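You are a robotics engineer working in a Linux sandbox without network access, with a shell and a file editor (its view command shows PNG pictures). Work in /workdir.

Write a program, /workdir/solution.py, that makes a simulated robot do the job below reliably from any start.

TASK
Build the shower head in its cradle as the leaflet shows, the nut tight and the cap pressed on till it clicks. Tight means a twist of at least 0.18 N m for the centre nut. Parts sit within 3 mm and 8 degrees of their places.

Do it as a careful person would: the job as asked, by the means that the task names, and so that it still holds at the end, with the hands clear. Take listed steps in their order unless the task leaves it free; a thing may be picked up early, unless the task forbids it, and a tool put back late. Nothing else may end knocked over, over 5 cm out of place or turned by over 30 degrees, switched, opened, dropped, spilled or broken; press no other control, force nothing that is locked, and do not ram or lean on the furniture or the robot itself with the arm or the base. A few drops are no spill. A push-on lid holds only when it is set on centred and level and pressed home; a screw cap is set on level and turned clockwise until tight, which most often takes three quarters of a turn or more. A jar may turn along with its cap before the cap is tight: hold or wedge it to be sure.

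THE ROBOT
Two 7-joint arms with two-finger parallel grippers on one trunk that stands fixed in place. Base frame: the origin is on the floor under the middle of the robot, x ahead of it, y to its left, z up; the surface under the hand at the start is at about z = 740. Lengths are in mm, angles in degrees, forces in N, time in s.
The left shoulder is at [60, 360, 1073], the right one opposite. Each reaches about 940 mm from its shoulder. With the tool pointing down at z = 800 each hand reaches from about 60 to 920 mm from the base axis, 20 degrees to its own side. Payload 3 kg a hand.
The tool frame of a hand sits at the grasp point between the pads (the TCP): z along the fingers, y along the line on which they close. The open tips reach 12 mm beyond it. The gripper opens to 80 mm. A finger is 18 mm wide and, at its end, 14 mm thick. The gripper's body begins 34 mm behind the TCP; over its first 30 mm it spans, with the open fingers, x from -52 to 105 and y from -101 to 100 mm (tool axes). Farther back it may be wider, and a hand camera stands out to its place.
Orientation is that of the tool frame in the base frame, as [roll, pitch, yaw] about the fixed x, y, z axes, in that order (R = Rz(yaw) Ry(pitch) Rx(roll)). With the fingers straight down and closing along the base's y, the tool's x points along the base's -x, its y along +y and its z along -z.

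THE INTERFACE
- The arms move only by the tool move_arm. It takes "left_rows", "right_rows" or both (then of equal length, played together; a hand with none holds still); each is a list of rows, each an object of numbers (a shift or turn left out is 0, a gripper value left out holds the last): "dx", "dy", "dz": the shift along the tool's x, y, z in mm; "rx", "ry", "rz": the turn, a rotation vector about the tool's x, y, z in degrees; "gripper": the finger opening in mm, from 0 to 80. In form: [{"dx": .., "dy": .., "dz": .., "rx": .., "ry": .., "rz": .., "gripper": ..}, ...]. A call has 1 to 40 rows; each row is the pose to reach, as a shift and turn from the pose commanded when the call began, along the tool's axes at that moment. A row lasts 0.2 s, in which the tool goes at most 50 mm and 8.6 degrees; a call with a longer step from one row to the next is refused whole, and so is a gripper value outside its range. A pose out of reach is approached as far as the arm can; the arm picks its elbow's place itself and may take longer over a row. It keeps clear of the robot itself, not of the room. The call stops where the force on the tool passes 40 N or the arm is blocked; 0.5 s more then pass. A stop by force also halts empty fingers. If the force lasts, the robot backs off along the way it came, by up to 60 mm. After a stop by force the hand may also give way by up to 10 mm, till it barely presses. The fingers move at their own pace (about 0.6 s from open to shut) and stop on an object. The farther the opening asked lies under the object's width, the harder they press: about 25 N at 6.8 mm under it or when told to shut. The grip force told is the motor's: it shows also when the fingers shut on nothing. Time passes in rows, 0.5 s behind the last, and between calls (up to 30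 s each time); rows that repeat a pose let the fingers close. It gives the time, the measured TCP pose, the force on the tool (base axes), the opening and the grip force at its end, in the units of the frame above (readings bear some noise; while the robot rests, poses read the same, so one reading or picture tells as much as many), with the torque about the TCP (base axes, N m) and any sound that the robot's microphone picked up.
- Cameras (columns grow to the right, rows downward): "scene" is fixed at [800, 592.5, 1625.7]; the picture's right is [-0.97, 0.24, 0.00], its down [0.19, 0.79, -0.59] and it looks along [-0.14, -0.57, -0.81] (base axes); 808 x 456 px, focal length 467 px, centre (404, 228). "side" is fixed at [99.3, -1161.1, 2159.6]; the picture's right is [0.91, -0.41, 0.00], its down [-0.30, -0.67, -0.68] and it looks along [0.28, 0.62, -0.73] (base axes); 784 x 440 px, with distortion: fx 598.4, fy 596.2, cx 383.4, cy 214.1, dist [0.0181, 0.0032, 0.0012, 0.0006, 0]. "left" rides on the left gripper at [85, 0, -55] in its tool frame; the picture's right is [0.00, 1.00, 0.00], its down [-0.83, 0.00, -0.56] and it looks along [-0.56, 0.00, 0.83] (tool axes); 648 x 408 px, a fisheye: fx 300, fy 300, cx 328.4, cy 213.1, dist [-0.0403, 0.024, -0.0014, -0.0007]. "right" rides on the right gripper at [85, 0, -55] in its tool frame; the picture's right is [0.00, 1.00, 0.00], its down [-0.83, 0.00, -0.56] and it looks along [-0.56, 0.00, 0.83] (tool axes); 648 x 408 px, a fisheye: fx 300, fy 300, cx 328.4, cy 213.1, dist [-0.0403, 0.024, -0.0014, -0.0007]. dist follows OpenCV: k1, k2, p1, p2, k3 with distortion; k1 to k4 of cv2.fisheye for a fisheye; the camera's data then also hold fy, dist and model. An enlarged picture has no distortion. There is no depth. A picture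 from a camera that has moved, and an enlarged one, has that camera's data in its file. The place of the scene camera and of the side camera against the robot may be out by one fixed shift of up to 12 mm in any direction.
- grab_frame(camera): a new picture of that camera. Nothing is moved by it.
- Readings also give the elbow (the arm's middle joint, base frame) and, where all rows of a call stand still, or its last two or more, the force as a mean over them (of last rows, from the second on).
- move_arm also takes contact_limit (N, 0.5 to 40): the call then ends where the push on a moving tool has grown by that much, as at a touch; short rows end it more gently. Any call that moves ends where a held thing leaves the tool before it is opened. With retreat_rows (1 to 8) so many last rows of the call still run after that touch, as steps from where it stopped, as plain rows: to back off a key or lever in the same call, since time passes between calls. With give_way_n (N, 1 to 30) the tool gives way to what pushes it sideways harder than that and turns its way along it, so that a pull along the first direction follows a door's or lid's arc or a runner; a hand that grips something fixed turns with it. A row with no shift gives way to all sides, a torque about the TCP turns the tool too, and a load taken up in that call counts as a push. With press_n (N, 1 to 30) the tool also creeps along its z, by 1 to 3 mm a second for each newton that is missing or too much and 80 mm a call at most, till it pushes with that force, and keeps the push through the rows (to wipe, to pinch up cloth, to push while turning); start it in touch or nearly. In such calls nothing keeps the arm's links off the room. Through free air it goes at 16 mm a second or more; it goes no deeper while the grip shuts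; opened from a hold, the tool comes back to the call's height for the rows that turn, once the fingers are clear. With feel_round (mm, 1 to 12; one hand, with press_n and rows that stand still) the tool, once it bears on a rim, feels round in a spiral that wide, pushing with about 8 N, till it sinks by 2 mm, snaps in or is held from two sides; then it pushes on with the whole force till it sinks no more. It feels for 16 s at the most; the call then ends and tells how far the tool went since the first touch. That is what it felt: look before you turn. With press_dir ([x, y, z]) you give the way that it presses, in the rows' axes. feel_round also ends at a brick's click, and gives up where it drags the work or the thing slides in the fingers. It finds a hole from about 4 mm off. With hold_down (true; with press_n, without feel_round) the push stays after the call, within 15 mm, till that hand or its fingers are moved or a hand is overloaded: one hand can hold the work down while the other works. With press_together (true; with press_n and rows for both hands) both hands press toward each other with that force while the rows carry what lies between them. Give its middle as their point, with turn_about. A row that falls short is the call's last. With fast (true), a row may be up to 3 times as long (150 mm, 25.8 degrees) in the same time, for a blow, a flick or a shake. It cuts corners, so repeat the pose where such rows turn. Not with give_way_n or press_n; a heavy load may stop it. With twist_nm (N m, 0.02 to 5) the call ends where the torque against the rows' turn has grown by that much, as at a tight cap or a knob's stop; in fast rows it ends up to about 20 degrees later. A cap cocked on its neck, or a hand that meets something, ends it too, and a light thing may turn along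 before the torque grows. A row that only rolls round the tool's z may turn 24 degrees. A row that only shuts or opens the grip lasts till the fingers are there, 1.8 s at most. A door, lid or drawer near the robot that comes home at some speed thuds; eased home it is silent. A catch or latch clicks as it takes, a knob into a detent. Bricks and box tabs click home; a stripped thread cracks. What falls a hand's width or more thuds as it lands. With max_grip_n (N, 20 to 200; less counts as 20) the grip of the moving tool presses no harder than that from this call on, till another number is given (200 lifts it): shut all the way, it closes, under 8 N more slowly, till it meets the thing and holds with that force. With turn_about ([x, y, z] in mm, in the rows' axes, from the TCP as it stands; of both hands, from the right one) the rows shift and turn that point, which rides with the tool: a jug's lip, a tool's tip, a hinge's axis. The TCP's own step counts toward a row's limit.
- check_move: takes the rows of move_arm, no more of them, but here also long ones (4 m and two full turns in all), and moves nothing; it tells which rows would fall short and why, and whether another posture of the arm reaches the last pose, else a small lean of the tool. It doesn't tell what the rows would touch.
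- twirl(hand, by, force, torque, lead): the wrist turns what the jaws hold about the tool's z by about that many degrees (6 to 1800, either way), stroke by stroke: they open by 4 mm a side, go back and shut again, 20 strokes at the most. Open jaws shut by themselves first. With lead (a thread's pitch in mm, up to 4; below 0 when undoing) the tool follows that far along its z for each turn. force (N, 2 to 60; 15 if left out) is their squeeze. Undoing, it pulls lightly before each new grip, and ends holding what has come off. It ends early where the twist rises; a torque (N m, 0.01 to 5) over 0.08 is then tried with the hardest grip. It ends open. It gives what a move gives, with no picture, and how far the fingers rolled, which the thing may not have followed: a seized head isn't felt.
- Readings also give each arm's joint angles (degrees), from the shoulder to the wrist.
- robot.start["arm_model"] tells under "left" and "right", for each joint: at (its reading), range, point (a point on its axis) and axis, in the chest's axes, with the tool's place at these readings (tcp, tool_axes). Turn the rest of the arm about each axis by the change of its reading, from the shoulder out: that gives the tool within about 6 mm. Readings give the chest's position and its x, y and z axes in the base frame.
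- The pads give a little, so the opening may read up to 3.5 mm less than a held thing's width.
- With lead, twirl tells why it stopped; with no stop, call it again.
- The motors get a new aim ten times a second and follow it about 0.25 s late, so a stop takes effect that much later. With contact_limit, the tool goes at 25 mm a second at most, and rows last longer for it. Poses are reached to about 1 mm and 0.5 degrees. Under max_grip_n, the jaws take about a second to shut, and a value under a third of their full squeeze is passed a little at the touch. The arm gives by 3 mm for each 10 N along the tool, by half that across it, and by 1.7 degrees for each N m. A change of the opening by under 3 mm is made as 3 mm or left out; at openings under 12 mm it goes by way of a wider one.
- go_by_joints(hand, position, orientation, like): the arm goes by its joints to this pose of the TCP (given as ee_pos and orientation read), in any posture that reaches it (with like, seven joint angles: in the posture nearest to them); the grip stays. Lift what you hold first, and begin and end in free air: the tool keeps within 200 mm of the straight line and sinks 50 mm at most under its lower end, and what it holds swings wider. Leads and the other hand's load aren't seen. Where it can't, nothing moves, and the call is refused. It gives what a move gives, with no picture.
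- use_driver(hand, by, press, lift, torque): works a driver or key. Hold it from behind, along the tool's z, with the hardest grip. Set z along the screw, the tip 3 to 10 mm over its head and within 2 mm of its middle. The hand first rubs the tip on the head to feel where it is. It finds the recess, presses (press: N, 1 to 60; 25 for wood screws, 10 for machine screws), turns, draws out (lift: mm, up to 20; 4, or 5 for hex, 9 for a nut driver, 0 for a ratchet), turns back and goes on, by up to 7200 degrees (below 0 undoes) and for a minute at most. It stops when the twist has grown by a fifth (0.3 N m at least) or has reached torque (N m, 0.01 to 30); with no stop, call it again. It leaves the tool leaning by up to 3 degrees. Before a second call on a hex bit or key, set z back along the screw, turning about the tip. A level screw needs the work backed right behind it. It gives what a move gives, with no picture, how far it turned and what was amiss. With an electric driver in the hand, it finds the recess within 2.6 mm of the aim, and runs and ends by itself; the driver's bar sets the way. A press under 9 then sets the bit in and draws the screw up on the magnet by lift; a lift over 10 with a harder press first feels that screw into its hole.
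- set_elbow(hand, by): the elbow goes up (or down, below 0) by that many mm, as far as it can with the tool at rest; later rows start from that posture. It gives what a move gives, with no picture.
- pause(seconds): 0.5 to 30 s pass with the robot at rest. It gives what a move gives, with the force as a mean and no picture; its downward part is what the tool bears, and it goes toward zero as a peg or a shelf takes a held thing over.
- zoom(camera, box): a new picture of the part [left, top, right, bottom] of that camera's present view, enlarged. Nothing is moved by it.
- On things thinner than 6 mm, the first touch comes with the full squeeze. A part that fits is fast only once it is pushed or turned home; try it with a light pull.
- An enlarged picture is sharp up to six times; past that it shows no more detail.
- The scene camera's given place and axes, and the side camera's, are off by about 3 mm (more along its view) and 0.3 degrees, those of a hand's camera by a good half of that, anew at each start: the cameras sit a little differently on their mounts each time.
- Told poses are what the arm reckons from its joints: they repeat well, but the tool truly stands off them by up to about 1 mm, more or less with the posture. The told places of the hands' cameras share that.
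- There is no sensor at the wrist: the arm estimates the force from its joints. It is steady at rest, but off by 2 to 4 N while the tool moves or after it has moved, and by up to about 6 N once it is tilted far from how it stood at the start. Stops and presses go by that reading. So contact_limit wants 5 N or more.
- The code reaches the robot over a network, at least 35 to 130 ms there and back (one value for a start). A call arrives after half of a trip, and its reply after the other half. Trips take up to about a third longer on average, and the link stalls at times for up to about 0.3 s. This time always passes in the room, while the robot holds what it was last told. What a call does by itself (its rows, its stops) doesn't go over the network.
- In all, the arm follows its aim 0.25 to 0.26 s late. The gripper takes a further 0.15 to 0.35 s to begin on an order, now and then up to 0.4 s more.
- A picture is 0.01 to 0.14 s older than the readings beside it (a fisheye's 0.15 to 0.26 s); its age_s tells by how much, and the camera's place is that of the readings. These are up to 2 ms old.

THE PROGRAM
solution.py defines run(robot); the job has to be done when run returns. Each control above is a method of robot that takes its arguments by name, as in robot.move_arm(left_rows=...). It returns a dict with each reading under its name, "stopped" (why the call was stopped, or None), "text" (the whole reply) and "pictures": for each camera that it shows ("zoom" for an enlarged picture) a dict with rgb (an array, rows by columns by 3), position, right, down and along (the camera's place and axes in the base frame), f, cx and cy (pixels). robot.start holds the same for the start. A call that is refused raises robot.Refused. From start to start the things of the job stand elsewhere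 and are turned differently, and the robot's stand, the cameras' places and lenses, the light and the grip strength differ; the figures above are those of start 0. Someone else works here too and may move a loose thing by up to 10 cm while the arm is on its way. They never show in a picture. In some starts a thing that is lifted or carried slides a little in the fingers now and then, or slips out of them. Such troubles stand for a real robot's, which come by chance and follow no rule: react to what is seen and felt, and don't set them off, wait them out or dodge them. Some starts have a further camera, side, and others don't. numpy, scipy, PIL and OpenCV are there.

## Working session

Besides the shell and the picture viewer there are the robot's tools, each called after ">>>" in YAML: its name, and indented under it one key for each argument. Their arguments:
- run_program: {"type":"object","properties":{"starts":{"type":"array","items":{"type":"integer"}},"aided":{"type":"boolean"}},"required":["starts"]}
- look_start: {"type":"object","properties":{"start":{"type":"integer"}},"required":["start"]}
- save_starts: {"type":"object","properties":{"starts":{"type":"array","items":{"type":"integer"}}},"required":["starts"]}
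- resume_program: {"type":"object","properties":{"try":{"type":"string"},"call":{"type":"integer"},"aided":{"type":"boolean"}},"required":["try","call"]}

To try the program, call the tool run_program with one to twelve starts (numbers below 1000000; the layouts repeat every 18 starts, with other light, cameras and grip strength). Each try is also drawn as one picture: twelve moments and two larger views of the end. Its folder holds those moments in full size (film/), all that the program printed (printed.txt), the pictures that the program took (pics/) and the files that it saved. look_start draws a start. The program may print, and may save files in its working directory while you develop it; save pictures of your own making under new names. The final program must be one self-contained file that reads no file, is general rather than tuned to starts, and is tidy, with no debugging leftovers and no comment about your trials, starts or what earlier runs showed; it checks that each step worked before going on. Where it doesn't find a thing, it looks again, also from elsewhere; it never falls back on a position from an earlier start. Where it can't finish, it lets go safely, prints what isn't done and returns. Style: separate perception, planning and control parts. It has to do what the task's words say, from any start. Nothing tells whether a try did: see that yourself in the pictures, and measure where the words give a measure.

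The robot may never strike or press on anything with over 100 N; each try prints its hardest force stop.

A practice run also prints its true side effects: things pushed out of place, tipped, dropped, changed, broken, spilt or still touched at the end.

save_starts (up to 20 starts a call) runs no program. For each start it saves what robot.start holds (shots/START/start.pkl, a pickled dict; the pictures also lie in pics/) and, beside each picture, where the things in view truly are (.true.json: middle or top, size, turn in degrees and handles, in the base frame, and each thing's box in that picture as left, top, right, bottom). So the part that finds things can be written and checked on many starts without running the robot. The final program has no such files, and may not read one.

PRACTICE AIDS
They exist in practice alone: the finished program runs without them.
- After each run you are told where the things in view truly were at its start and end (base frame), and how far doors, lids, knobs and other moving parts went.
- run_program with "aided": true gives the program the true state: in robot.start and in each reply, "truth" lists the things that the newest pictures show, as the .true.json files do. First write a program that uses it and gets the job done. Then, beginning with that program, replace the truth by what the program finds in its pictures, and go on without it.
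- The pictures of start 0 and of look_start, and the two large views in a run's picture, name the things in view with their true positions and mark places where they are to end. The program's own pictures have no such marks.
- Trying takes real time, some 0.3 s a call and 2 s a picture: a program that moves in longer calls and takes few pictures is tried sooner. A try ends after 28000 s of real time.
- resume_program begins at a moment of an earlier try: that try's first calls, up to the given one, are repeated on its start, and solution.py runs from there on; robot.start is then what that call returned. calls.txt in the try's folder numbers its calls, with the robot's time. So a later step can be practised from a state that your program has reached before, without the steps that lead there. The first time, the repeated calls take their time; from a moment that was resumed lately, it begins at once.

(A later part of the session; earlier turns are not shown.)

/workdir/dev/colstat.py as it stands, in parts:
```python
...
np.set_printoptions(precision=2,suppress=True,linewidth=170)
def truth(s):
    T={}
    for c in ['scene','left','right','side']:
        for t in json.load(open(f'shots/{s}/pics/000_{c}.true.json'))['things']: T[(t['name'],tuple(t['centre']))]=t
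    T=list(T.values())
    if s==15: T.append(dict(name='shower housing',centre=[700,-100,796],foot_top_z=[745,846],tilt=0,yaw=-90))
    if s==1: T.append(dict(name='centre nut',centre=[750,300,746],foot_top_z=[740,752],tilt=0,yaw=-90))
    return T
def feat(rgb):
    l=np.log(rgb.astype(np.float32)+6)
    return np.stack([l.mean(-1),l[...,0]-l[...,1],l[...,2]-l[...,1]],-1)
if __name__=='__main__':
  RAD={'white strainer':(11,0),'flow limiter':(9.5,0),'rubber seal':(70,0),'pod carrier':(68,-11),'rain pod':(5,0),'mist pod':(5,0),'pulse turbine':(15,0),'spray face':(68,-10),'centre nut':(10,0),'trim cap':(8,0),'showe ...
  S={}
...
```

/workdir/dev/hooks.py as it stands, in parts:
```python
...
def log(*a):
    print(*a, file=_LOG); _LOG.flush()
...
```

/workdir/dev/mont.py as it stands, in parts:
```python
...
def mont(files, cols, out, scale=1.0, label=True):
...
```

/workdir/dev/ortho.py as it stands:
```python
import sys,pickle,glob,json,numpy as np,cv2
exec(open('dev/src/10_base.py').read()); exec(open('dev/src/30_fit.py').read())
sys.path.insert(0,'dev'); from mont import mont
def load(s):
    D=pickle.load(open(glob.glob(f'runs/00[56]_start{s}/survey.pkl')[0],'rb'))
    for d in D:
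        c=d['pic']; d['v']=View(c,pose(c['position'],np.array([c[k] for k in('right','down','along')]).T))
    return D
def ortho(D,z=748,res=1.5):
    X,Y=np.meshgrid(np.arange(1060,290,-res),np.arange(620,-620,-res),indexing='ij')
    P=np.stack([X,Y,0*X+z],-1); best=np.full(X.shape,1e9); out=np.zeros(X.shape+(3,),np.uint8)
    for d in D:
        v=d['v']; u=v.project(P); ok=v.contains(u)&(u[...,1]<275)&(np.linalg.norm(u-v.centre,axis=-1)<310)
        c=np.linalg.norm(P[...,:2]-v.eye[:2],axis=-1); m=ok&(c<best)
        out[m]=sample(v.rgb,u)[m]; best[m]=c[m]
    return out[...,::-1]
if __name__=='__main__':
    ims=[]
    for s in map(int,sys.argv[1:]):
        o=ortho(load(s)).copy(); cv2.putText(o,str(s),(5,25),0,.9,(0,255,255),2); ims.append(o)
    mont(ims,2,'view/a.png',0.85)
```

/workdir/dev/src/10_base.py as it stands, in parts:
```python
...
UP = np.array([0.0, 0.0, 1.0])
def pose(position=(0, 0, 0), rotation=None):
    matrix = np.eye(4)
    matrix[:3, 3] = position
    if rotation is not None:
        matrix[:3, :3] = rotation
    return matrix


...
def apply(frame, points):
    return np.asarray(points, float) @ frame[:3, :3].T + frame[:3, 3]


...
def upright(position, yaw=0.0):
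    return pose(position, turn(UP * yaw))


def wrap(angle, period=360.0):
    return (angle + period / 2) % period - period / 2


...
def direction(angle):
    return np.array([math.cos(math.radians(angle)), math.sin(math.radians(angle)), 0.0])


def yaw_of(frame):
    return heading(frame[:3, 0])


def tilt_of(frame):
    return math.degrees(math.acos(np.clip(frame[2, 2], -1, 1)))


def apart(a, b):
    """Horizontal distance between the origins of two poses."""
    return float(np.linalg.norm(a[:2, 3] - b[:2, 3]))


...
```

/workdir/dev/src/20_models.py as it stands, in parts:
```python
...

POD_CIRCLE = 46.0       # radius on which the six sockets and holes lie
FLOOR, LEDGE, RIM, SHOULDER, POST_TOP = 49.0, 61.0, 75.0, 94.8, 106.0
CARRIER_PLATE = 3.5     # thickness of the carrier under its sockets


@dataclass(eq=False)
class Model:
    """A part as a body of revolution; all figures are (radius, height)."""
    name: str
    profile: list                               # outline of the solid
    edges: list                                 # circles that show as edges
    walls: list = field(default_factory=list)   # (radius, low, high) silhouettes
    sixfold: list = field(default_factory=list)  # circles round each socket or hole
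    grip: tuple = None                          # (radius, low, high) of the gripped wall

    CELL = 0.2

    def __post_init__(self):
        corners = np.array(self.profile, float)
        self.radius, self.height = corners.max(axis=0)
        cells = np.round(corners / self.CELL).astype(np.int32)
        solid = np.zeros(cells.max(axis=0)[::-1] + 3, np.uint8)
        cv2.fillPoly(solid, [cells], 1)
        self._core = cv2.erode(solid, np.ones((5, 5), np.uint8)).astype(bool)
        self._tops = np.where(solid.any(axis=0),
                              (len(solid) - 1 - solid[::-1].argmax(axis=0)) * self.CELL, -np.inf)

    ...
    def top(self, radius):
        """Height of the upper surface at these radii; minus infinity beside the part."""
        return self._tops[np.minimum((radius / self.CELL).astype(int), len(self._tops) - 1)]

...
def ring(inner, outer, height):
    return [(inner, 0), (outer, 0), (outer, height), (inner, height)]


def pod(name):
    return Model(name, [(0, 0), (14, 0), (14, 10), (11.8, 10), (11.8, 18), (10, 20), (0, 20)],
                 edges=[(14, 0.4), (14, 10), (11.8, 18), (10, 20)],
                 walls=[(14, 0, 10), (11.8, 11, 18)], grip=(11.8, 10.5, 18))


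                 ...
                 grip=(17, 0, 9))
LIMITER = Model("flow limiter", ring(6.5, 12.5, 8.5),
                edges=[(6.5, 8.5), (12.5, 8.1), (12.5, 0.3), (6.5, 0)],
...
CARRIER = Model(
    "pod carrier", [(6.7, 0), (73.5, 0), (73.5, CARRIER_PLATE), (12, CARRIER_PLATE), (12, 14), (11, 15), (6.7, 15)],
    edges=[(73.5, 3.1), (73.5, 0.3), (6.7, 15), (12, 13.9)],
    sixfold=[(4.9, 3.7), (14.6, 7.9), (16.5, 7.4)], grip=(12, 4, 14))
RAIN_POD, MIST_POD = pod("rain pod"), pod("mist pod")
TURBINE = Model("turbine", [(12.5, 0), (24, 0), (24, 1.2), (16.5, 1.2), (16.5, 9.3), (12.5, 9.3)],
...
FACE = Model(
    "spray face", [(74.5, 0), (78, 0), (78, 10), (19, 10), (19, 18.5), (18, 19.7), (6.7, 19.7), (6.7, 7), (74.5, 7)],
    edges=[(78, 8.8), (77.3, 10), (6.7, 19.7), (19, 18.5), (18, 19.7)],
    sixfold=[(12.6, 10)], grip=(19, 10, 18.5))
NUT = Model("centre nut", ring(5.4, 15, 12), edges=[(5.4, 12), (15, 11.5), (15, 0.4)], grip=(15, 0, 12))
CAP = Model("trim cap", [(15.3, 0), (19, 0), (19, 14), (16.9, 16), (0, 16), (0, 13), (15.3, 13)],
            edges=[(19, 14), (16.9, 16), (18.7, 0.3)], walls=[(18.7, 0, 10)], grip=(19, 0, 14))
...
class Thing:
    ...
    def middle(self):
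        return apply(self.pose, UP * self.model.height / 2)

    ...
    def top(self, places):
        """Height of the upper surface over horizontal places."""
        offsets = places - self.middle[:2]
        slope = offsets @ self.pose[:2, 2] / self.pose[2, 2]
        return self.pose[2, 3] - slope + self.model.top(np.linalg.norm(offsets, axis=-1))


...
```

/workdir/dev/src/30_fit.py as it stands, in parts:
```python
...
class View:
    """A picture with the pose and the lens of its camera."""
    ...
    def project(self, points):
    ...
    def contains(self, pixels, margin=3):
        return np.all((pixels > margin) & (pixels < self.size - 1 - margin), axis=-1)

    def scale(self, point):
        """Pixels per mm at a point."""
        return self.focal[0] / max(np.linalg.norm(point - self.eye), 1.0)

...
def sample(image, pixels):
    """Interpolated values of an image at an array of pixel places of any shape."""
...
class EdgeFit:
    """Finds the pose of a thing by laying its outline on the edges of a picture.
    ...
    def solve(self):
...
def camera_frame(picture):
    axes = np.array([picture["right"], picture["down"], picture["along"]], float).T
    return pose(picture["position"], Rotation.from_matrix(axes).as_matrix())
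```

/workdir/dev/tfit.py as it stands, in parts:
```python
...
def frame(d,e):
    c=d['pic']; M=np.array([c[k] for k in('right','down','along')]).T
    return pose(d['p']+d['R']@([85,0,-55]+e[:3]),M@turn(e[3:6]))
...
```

View /workdir/view/a.png

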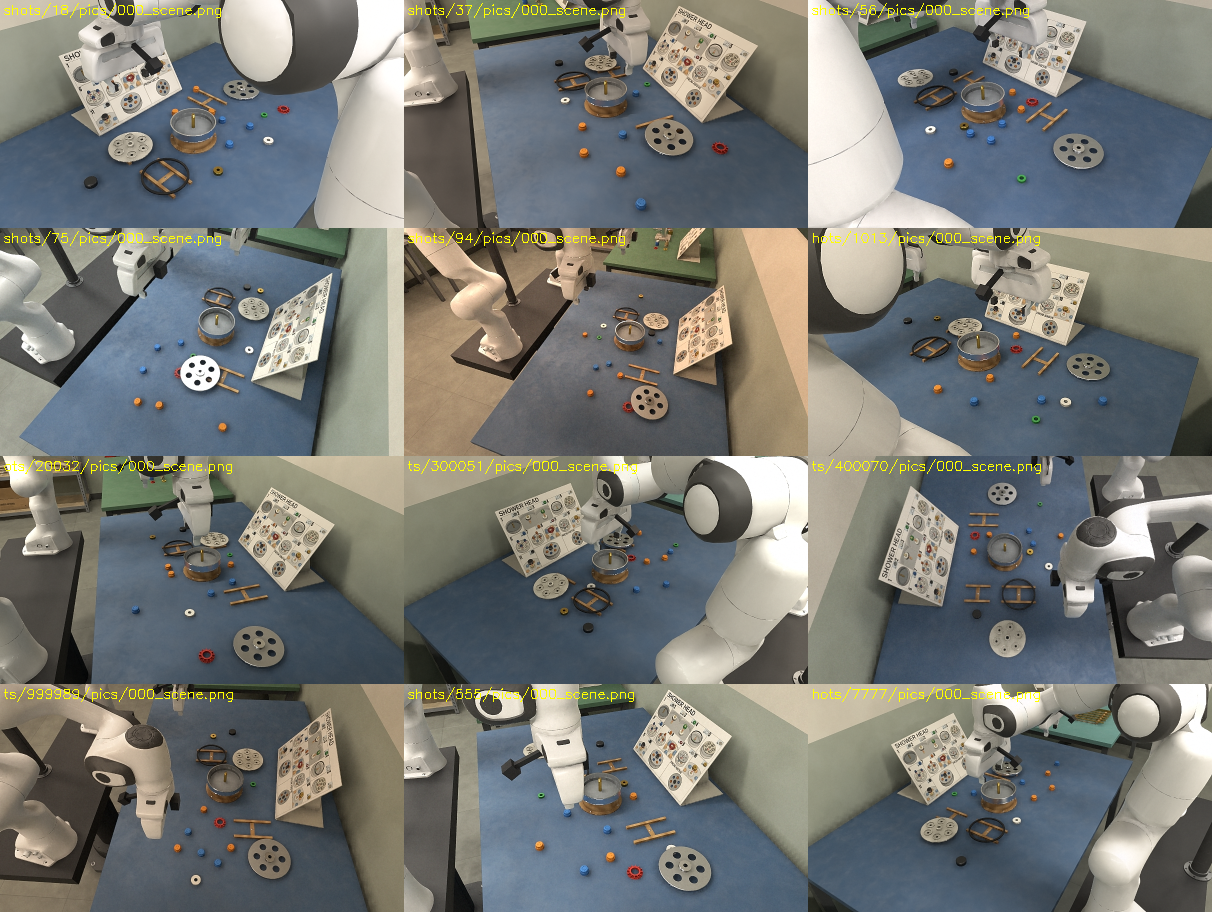

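```bash
cd /workdir; python3 - <<'E'
p='dev/src/20_models.py'; s=open(p).read()
a=s.index('POD_CIRCLE = 46.0'); b=s.index('    CELL = 0.2')
s=s[:a]+'''POD_CIRCLE = 46.0       # radius on which the six sockets and holes lie
FLOOR, LEDGE, RIM, SHOULDER, POST_TOP = 49.0, 61.0, 75.0, 94.8, 106.0   # heights in the housing
CARRIER_PLATE = 3.5     # thickness of the carrier under its sockets


@dataclass(eq=False)
class Model:
    """A part as a body of revolution; all figures are (radius, height)."""
    name: str
    tint: str
    profile: list                               # outline of the solid
    edges: list                                 # circles that show as edges
    walls: list = field(default_factory=list)   # (radius, low, high) silhouettes
    sixfold: list = field(default_factory=list)  # circles round each socket or hole
    sockets: tuple = None                       # six raised rings
    grip: tuple = None                          # gripped wall's radius, finger tips' height
    grip_low: float = 1.2                       # lowest height that leaning tips may have
    by_wall: bool = False                       # a ring that is pinched by its wall

'''+s[b:]
a=s.index('def pod(name)'); b=s.index('@dataclass(eq=False)\nclass Thing')
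s=s[:a]+'''def pod(name, tint):
    return Model(name, tint, [(0, 0), (14, 0), (14, 10), (11.8, 10), (11.8, 18), (10, 20), (0, 20)],
                 edges=[(13.9, 0.4), (13.9, 10), (11.7, 18), (9.9, 20)],
                 walls=[(13.9, 0, 10), (11.7, 11, 18)], grip=(11.8, 11.5), grip_low=11.0)


HOUSING = Model(
    "housing", "pale",
    [(0, 0), (82, 0), (82, 5), (66, 5), (66, 45), (78, 45), (78, RIM), (74.4, RIM), (74.4, LEDGE),
     (65.9, LEDGE), (65.9, FLOOR), (6, FLOOR), (6, SHOULDER), (4.8, SHOULDER), (4.8, 103.5),
     (4, POST_TOP), (0, POST_TOP)],
    edges=[(77.95, RIM - 0.35), (74.4, RIM), (65.9, LEDGE), (4, POST_TOP)],
    walls=[(6, FLOOR + 4, SHOULDER - 1)])
STRAINER = Model("strainer", "pale", ring(6.5, 17, 9),
                 edges=[(6.5, 9), (17, 8.55), (17, 0.3), (6.5, 0)], grip=(17, 2.5))
LIMITER = Model("flow limiter", "green", ring(6.5, 12.5, 8.5),
                edges=[(6.5, 8.5), (12.5, 8.1), (12.5, 0.3), (6.5, 0)],
                walls=[(12.5, 0, 8)], grip=(12.5, 2.0))
SEAL = Model("seal", "dark", ring(66.4, 73.1, 5.6),
             edges=[(66.4, 5.6), (73.1, 5.1), (66.4, 0.2), (73.1, 0.4)], grip=(69.75, 1.2), by_wall=True)
CARRIER = Model(
    "pod carrier", "pale",
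    [(6.7, 0), (73.5, 0), (73.5, CARRIER_PLATE), (12, CARRIER_PLATE), (12, 14), (11, 15), (6.7, 15)],
    edges=[(73.5, 3.1), (73.5, 0.3), (6.7, 15), (12, 13.9)],
    sixfold=[(4.9, 3.7), (14.6, 7.9), (16.5, 7.4)], sockets=(16.5, 8.0), grip=(12, 9.0), grip_low=5.0)
RAIN_POD, MIST_POD = pod("rain pod", "blue"), pod("mist pod", "orange")
TURBINE = Model("turbine", "red", [(12.5, 0), (24, 0), (24, 1.2), (16.5, 1.2), (16.5, 9.3), (12.5, 9.3)],
                edges=[(12.5, 9.3), (16.5, 8.9), (24, 0.4), (12.5, 0)], grip=(24, 2.5))
FACE = Model(
    "spray face", "pale",
    [(74.5, 0), (78, 0), (78, 10), (19, 10), (19, 18.5), (18, 19.7), (6.7, 19.7), (6.7, 7), (74.5, 7)],
    edges=[(78, 8.8), (77.3, 10), (6.7, 19.7), (19, 18.5), (18, 19.7)],
    sixfold=[(12.6, 10)], grip=(19, 11.5), grip_low=11.2)
NUT = Model("centre nut", "brass", ring(5.4, 15, 12), edges=[(5.4, 12), (15, 11.5), (15, 0.4)], grip=(15, 2.0))
CAP = Model("trim cap", "dark", [(15.3, 0), (19, 0), (19, 14), (16.9, 16), (0, 16), (0, 13), (15.3, 13)],
            edges=[(19, 14), (16.9, 16), (18.7, 0.3)], walls=[(18.7, 0, 10)], grip=(19, 4.0))


'''+s[b:]
s=s.replace('''        return self.pose[2, 3] - slope + self.model.top(np.linalg.norm(offsets, axis=-1))
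''','''        heights = self.model.top(np.linalg.norm(offsets, axis=-1))
        if self.model.sockets:
            radius, height = self.model.sockets
            for angle in range(0, 360, 60):
                centre = apply(self.pose, POD_CIRCLE * direction(angle))[:2]
                heights[np.linalg.norm(places - centre, axis=-1) < radius] = height
        return self.pose[2, 3] - slope + heights
''')
s=s.replace('''        self.radius, self.height = corners.max(axis=0)
''','''        self.radius, self.height = corners.max(axis=0)
        self.bore = corners[:, 0].min()
        self.large = self.radius > 50
''')
open(p,'w').write(s)
E
cat > dev/src/40_detect.py <<'E'


# Log brightness, redness and blueness against the table top: mean and spread.
TINTS = {
    "table": ((-0.10, 0.01, -0.01), (0.40, 0.055, 0.065)),
    "pale": ((0.50, 0.19, -0.23), (0.30, 0.06, 0.07)),
    "dark": ((-0.65, 0.16, -0.19), (0.25, 0.06, 0.07)),
    "green": ((-0.06, -0.44, -0.66), (0.35, 0.17, 0.17)),
    "blue": ((0.10, -0.34, 0.23), (0.35, 0.10, 0.08)),
    "red": ((-0.21, 0.95, -0.27), (0.35, 0.27, 0.12)),
    "brass": ((0.00, 0.35, -0.90), (0.45, 0.075, 0.20)),
    "orange": ((0.12, 0.65, -1.03), (0.35, 0.10, 0.18)),
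    "wood": ((0.22, 0.39, -0.52), (0.30, 0.06, 0.08)),
}


def colour_features(rgb):
    red, green, blue = np.moveaxis(np.log(cv2.GaussianBlur(rgb.astype(np.float32), (0, 0), 0.8) + 6), -1, 0)
    return np.stack([(red + green + blue) / 3, red - green, blue - green], axis=-1)


def table_colour(features, seed=None):
    """The commonest colour among the features, or the one nearest to the seed."""
    colour = np.median(features, axis=0) if seed is None else seed
    for _ in range(3):
        near = np.linalg.norm((features - colour)[:, 1:], axis=1) < 0.09
        if near.sum() > 200:
            colour = np.median(features[near], axis=0)
    return colour


def tint_shares(features):
    """How likely each tint is, for features that are taken against the table."""
    likelihoods = []
    for mean, spread in TINTS.values():
        distance = np.sum(((features - np.float32(mean)) / np.float32(spread)) ** 2, axis=-1)
        likelihoods.append((1 + distance / 8) ** -5.5 / np.prod(spread, dtype=np.float32))
    likelihoods = np.stack(likelihoods, axis=-1)
    return likelihoods / likelihoods.sum(axis=-1, keepdims=True)


class TopView:
    """The tints of the work area as seen from above, put together from hand pictures."""
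    CELL, CORNER, SHAPE = 2.0, np.array([260.0, -680.0]), (420, 680)
    PLACES = np.moveaxis(np.indices(SHAPE), 0, -1) * CELL + CORNER

    def __init__(self, views, table):
        self.views, self.table = views, table
        self._layers = {}
        self._shares = []
        for view in views:
            features = colour_features(view.rgb)
            pixels, weights = self._footprint(view, 0)
            colour = table_colour(sample(features, pixels[weights > 0.1]))
            self._shares.append(tint_shares(features - colour).astype(np.float32))

    def _footprint(self, view, height):
        points = np.dstack([self.PLACES, np.full(self.SHAPE, self.table + height)])
        local = (points - view.eye) @ view.frame[:3, :3]
        pixels = view.project(points)
        clear = (view.contains(pixels) & (local[..., 1] < 0.22 * local[..., 2])     # short of the fingers
                 & (np.hypot(local[..., 0], local[..., 1]) < 1.5 * local[..., 2]))  # within the lens
        steepness = (view.eye[2] - points[..., 2]) / np.linalg.norm(local, axis=-1)
        return pixels, clear * steepness ** 10

    def layer(self, height):
        """The share of each tint, and the cells that were seen, for things of this height."""
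        if height not in self._layers:
            total, weight = np.zeros((*self.SHAPE, len(TINTS)), np.float32), np.zeros(self.SHAPE, np.float32)
            for view, shares in zip(self.views, self._shares):
                pixels, weights = self._footprint(view, height)
                seen = weights > 0
                columns, rows = np.round(pixels[seen]).astype(int).T
                total[seen] += shares[rows, columns] * weights[seen, None]
                weight += weights
            shares = np.moveaxis(total / np.maximum(weight, 1e-9)[..., None], -1, 0)
            self._layers[height] = dict(zip(TINTS, shares)), weight > 0.01
        return self._layers[height]

    def ring_mean(self, values, seen, inner, outer):
        """For each cell, the mean of the values seen in a ring round it."""
        reach = math.ceil(outer / self.CELL)
        radii = self.CELL * np.hypot(*np.mgrid[-reach:reach + 1, -reach:reach + 1])
        kernel = np.float32((radii >= inner) & (radii <= outer))
        total, count = (cv2.filter2D(np.float32(image), -1, kernel / kernel.sum(), borderType=cv2.BORDER_CONSTANT)
                        for image in (values * seen, seen))
        return total / np.maximum(count, 0.75)

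    def peaks(self, scores, least, spacing):
        """Places of the best scores, the best first."""
        scores, found = cv2.GaussianBlur(scores, (0, 0), 0.8), []
        while scores.max() > least and len(found) < 6:
            place = self.PLACES[np.unravel_index(scores.argmax(), self.SHAPE)]
            found.append((place, float(scores.max())))
            scores[self.disc(place, spacing)] = 0
        return found

    def disc(self, place, radius):
        return np.sum((self.PLACES - place[:2]) ** 2, axis=-1) < radius ** 2

    def candidates(self, model, allowed=True):
        """Where the model's tint fills its shape and not its surroundings."""
        height = {HOUSING: RIM, SEAL: 14}.get(model, 12 if model.height > 14 else 7)
        shares, seen = self.layer(height)
        own, radius = shares[model.tint], model.radius
        if model is SEAL:
            scores = self.ring_mean(own, seen, 66, 74) - np.maximum(self.ring_mean(own, seen, 48, 58),
                                                                    self.ring_mean(own, seen, 82, 90))
        elif model.large:
            own = own + shares["dark"]
            scores = self.ring_mean(own, seen, 0.8 * radius, radius - 2) - self.ring_mean(own, seen, radius + 2, radius + 12)
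            scores = np.minimum(scores, self.ring_mean(own, seen, 12, 30))
        else:
            scores = (self.ring_mean(own, seen, model.bore, 0.9 * radius)
                      - self.ring_mean(own, seen, radius + 5, radius + 12))
        return self.peaks(scores * allowed, 0.3, 1.5 * radius)

    def hole_yaw(self, place):
        """The turn of the six holes or sockets of a disc."""
        shares, _ = self.layer(12)
        angles = np.radians(np.arange(0, 360, 3))
        circle = np.stack([np.cos(angles), np.sin(angles)], axis=1)
        cells = (place + np.multiply.outer(POD_CIRCLE + np.array([-3, 0, 3]), circle) - self.CORNER) / self.CELL
        pale = sample(np.ascontiguousarray(shares["pale"]), cells[..., ::-1]).mean(axis=0)
        return math.degrees(np.angle(np.sum(-pale * np.exp(6j * angles)))) / 6

    def confirm(self, model, place, blockers):
        """Fits a large thing's outline in the picture that shows it best."""
        height = 0 if model is HOUSING else 5
        guess = Thing(model, upright([*place, self.table + height], self.hole_yaw(place) if model.sixfold else 0))
        rim = [guess.middle + model.radius * direction(angle) for angle in range(0, 360, 30)]

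        def worth(view):
            pixels = view.project(rim)
            shown = np.mean(view.contains(pixels) & (pixels[:, 1] < view.centre[1] + 0.25 * view.focal[1]))
            return shown ** 2 * view.scale(guess.middle)

        spread = [5, 5, 6, 0.3, 0.3, 0] if model is HOUSING else [4, 4, 5, 4, 4, 3 * bool(model.sixfold)]
        return max((EdgeFit(view, guess, spread, blockers).solve()
                    for view in sorted(self.views, key=worth)[-2:]),
                   key=lambda fit: fit.support * min(fit.count, 250))

    def find_housing(self):
        fits = [self.confirm(HOUSING, place, []) for place, _ in self.candidates(HOUSING)[:3]]
        best = max(fits, key=lambda fit: fit.support, default=None)
        return Thing(HOUSING, pose(best.pose[:3, 3])) if best and best.support > 0.6 else None

    def hidden_by(self, thing, height):
        """The cells at which some picture shows this thing in place of what lies there."""
        hidden = self.disc(thing.middle, thing.model.radius + 5)
        for view in self.views:
            if np.linalg.norm((view.eye - thing.middle)[:2]) < 330:
                for level in (0.35, 0.7):
                    point = apply(thing.pose, level * thing.model.height * UP)
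                    spread = (view.eye[2] - self.table - height) / (view.eye[2] - point[2])
                    hidden |= self.disc(view.eye + spread * (point - view.eye), spread * thing.model.radius + 4)
        return hidden

    def bulk(self, things):
        """The cells of wide pale things that are no parts, such as the leaflet."""
        shares, seen = self.layer(7)
        other = seen & (shares["table"] < 0.5)
        for thing in things:
            other &= ~self.disc(thing.middle, thing.model.radius * (1.5 if thing.model is HOUSING else 1.1))
        square = np.ones((33, 33), np.uint8)
        return cv2.morphologyEx(cv2.morphologyEx(np.uint8(other), cv2.MORPH_CLOSE, square[:3, :3]),
                                cv2.MORPH_OPEN, square).astype(bool)

    def find_parts(self, wanted, housing):
        """The loose parts in view, for a list of the models that are still to be fitted."""
        beside = ~self.disc(housing.middle, HOUSING.radius + 8)
        options = []
        for model in [model for model in (SEAL, CARRIER, FACE) if model in wanted]:
            for place, _ in self.candidates(model, ~self.disc(housing.middle, 110))[:3]:
                fit = self.confirm(model, place, [housing])
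                if fit.support > 0.55 and fit.count > 100:
                    options.append((fit.support, Thing(model, fit.pose)))
        things = []
        for _, thing in sorted(options, key=lambda option: -option[0]):
            if all(other.model is not thing.model and apart(other.pose, thing.pose) > 40 for other in things):
                things.append(thing)
        beside &= ~cv2.dilate(np.uint8(self.bulk([housing, *things])), np.ones((9, 9), np.uint8)).astype(bool)
        for thing in things:
            if thing.model is not SEAL:
                beside &= ~self.disc(thing.middle, thing.model.radius - 10)
        for model in dict.fromkeys(wanted):
            if not model.large:
                for place, score in self.candidates(model, beside)[:wanted.count(model)]:
                    things.append(Thing(model, pose([*place, self.table])))
                    things[-1].score = score
        return things
E
cat > dev/tdet.py <<'E'
import sys,time,glob,pickle,json
for f in sorted(glob.glob('dev/src/[1-4]*.py')): exec(open(f).read())
src=open('dev/colstat.py').read(); exec(src[src.index('def truth'):src.index('def feat')])
np.set_printoptions(precision=1,suppress=True,linewidth=170)
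NAMES={'white strainer':STRAINER,'flow limiter':LIMITER,'rubber seal':SEAL,'pod carrier':CARRIER,'rain pod':RAIN_POD,'mist pod':MIST_POD,'pulse turbine':TURBINE,'spray face':FACE,'centre nut':NUT,'trim cap':CAP,'shower housing':HOUSING}
W=[STRAINER,LIMITER,SEAL,CARRIER]+[RAIN_POD]*3+[MIST_POD]*3+[TURBINE,FACE,NUT,CAP]
COL=np.array([(90,60,30),(255,255,255),(0,0,0),(0,255,0),(255,120,0),(0,0,255),(0,200,200),(0,130,255),(110,150,190)],float)
def load(s):
    D=pickle.load(open(glob.glob(f'runs/00[56]_start{s}/survey.pkl')[0],'rb'))
    return [View(d['pic'],camera_frame(d['pic'])) for d in D]
def paint(tv,h=7):
    sh,seen=tv.layer(h); im=(np.stack(list(sh.values()),-1)@COL*seen[...,None]).astype(np.uint8); return im
if __name__=='__main__':
  ims=[]
  for s in map(int,sys.argv[1:]):
    t0=time.time(); tv=TopView(load(s),740); H=tv.find_housing(); th=tv.find_parts(W,H); out=[]; sc=[]
    for t in truth(s):
        m=NAMES.get(t['name'])
        if not m: continue
        c=[x for x in th+[H] if x.model is m]; d=[np.linalg.norm(x.middle[:2]-t['centre'][:2]) for x in c]
        if not c or min(d)>6: out.append('%s %s'%(m.name,'MISSING' if not c else 'off %.0f'%min(d)))
        elif m.large:
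            x=c[0]; e=(x.middle[2]-t['centre'][2] if m is not HOUSING else 0,tilt_of(x.pose)-t['tilt'],wrap(yaw_of(x.pose)-t['yaw']-90,60) if m.sixfold else 0)
            if abs(e[0])>6 or abs(e[1])>2 or abs(e[2])>3: out.append('%s %s'%(m.name,np.array(e)))
    low=sorted((round(x.score,2),x.model.name) for x in th if not x.model.large)[:2]
    print(s,'%.1fs'%(time.time()-t0),out,low)
    im=paint(tv); b=tv.bulk([H]+[x for x in th if x.model.large]); im[b]=im[b]*.5+[60,0,60]
    for x in th+[H]: cv2.circle(im,tuple(int(v) for v in ((x.middle[:2]-tv.CORNER)/2)[::-1]),int(x.model.radius/2+3),(255,0,255),1)
    ims.append(im[::-1,::-1].copy())
  sys.path.insert(0,'dev'); from mont import mont; mont(ims[:4],2,'view/a.png',1)
E
python3 dev/tdet.py 1 3 10 12 0 2 4 5 6 & python3 - <<'E'
import subprocess,time
E
wait
```

```text
1 5.4s ['seal [-6.   0.5  0. ]', 'centre nut MISSING'] [(0.85, 'mist pod'), (0.85, 'mist pod')]
3 5.5s [] [(0.56, 'turbine'), (0.9, 'centre nut')]
10 5.0s ['turbine off 6'] [(0.88, 'mist pod'), (0.88, 'strainer')]
12 4.6s [] [(0.88, 'mist pod'), (0.9, 'mist pod')]
0 5.0s ['seal [-7.2  0.5  0. ]'] [(0.86, 'centre nut'), (0.94, 'mist pod')]
2 4.9s [] [(0.8, 'mist pod'), (0.91, 'centre nut')]
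4 4.8s [] [(0.82, 'turbine'), (0.85, 'centre nut')]
5 4.7s [] [(0.89, 'centre nut'), (0.9, 'mist pod')]
6 4.8s ['turbine off 6'] [(0.91, 'centre nut'), (0.92, 'mist pod')]
```

View /workdir/view/a.png

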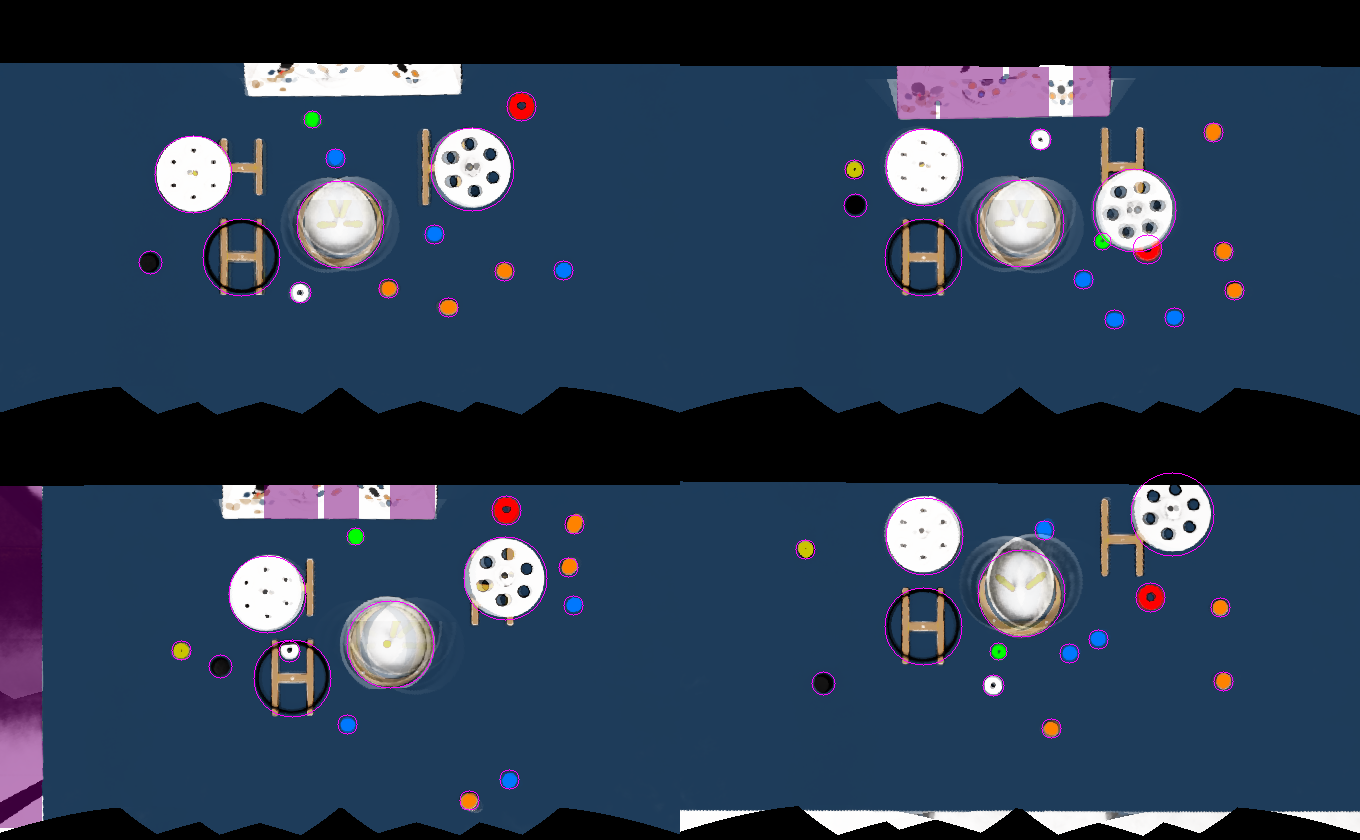

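```bash
cd /workdir && ls -la . dev dev/src && cat dev/build.sh && wc -l dev/src/*.py dev/*.py
```

```text
.:
total 72
drwxr-xr-x  8 agent agent  4096 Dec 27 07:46 .
drwxr-xr-x 22 root  root   4096 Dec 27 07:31 ..
drwxr-xr-x  3 agent agent  4096 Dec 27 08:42 dev
drwxr-xr-x  2 agent agent  4096 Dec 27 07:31 pics
drwxr-xr-x 32 agent agent  4096 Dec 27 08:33 runs
drwxr-xr-x 32 agent agent  4096 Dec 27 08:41 shots
-rw-r--r--  1 agent agent 33809 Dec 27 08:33 solution.py
drwxr-xr-x  3 agent agent  4096 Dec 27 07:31 start0
drwxr-xr-x  2 agent agent  4096 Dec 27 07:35 view

dev:
total 160
drwxr-xr-x 3 agent agent  4096 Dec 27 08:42 .
drwxr-xr-x 8 agent agent  4096 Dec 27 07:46 ..
-rwxr-xr-x 1 agent agent   300 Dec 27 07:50 build.sh
-rw-r--r-- 1 agent agent   485 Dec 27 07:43 cal2.pkl
-rw-r--r-- 1 agent agent   453 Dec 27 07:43 cal_cam.pkl
-rw-r--r-- 1 agent agent   453 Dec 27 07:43 cal_tool.pkl
-rw-r--r-- 1 agent agent 54032 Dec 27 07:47 col.pkl
-rw-r--r-- 1 agent agent  2557 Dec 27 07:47 colstat.py
-rw-r--r-- 1 agent agent  1438 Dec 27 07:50 e1.py
-rw-r--r-- 1 agent agent  7336 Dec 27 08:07 e2.py
-rw-r--r-- 1 agent agent  3701 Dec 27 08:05 e3.py
-rw-r--r-- 1 agent agent  3798 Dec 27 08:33 e4.py
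-rw-r--r-- 1 agent agent  2474 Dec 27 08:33 ehead.py
-rw-r--r-- 1 agent agent  2563 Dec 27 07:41 geo.py
-rw-r--r-- 1 agent agent   872 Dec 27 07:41 h2.py
-rw-r--r-- 1 agent agent  2926 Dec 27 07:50 hooks.py
-rw-r--r-- 1 agent agent  2390 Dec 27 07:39 hough.py
-rw-r--r-- 1 agent agent  2257 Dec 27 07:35 lib0.py
-rw-r--r-- 1 agent agent  2852 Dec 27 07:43 meas.py
-rw-r--r-- 1 agent agent  3308 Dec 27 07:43 meas2.py
-rw-r--r-- 1 agent agent  2232 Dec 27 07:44 meas3.py
-rw-r--r-- 1 agent agent   768 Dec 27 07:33 mont.py
-rw-r--r-- 1 agent agent  1075 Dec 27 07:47 ortho.py
drwxr-xr-x 2 agent agent  4096 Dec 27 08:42 src
-rw-r--r-- 1 agent agent  2196 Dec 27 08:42 tdet.py
-rw-r--r-- 1 agent agent  1424 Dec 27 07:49 tfit.py

dev/src:
total 60
drwxr-xr-x 2 agent agent  4096 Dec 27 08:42 .
drwxr-xr-x 3 agent agent  4096 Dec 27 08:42 ..
-rw-r--r-- 1 agent agent  2212 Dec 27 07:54 10_base.py
-rw-r--r-- 1 agent agent  7402 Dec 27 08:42 20_models.py
-rw-r--r-- 1 agent agent  8761 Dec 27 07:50 30_fit.py
-rw-r--r-- 1 agent agent   934 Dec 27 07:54 35_calib.py
-rw-r--r-- 1 agent agent 10172 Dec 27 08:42 40_detect.py
-rw-r--r-- 1 agent agent  2109 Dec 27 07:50 50_plan.py
-rw-r--r-- 1 agent agent  2790 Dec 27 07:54 55_grasp.py
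-rw-r--r-- 1 agent agent  3725 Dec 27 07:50 60_control.py
#!/bin/bash
# build.sh [final | dev | experiment file]
cd /workdir
if [ "$1" = final ]; then cat dev/src/*.py > solution.py
else cat dev/src/*.py dev/hooks.py > solution.py; [ -f "$1" ] && cat "$1" >> solution.py; fi
python3 -c "import ast;ast.parse(open('solution.py').read())" && wc -l solution.py
   87 dev/src/10_base.py
  149 dev/src/20_models.py
  179 dev/src/30_fit.py
   23 dev/src/35_calib.py
  191 dev/src/40_detect.py
   47 dev/src/50_plan.py
   59 dev/src/55_grasp.py
   86 dev/src/60_control.py
   42 dev/colstat.py
   30 dev/e1.py
  106 dev/e2.py
   57 dev/e3.py
   53 dev/e4.py
   36 dev/ehead.py
   49 dev/geo.py
   15 dev/h2.py
   56 dev/hooks.py
   37 dev/hough.py
   40 dev/lib0.py
   49 dev/meas.py
   48 dev/meas2.py
   31 dev/meas3.py
   16 dev/mont.py
   21 dev/ortho.py
   30 dev/tdet.py
   21 dev/tfit.py
 1558 total
```

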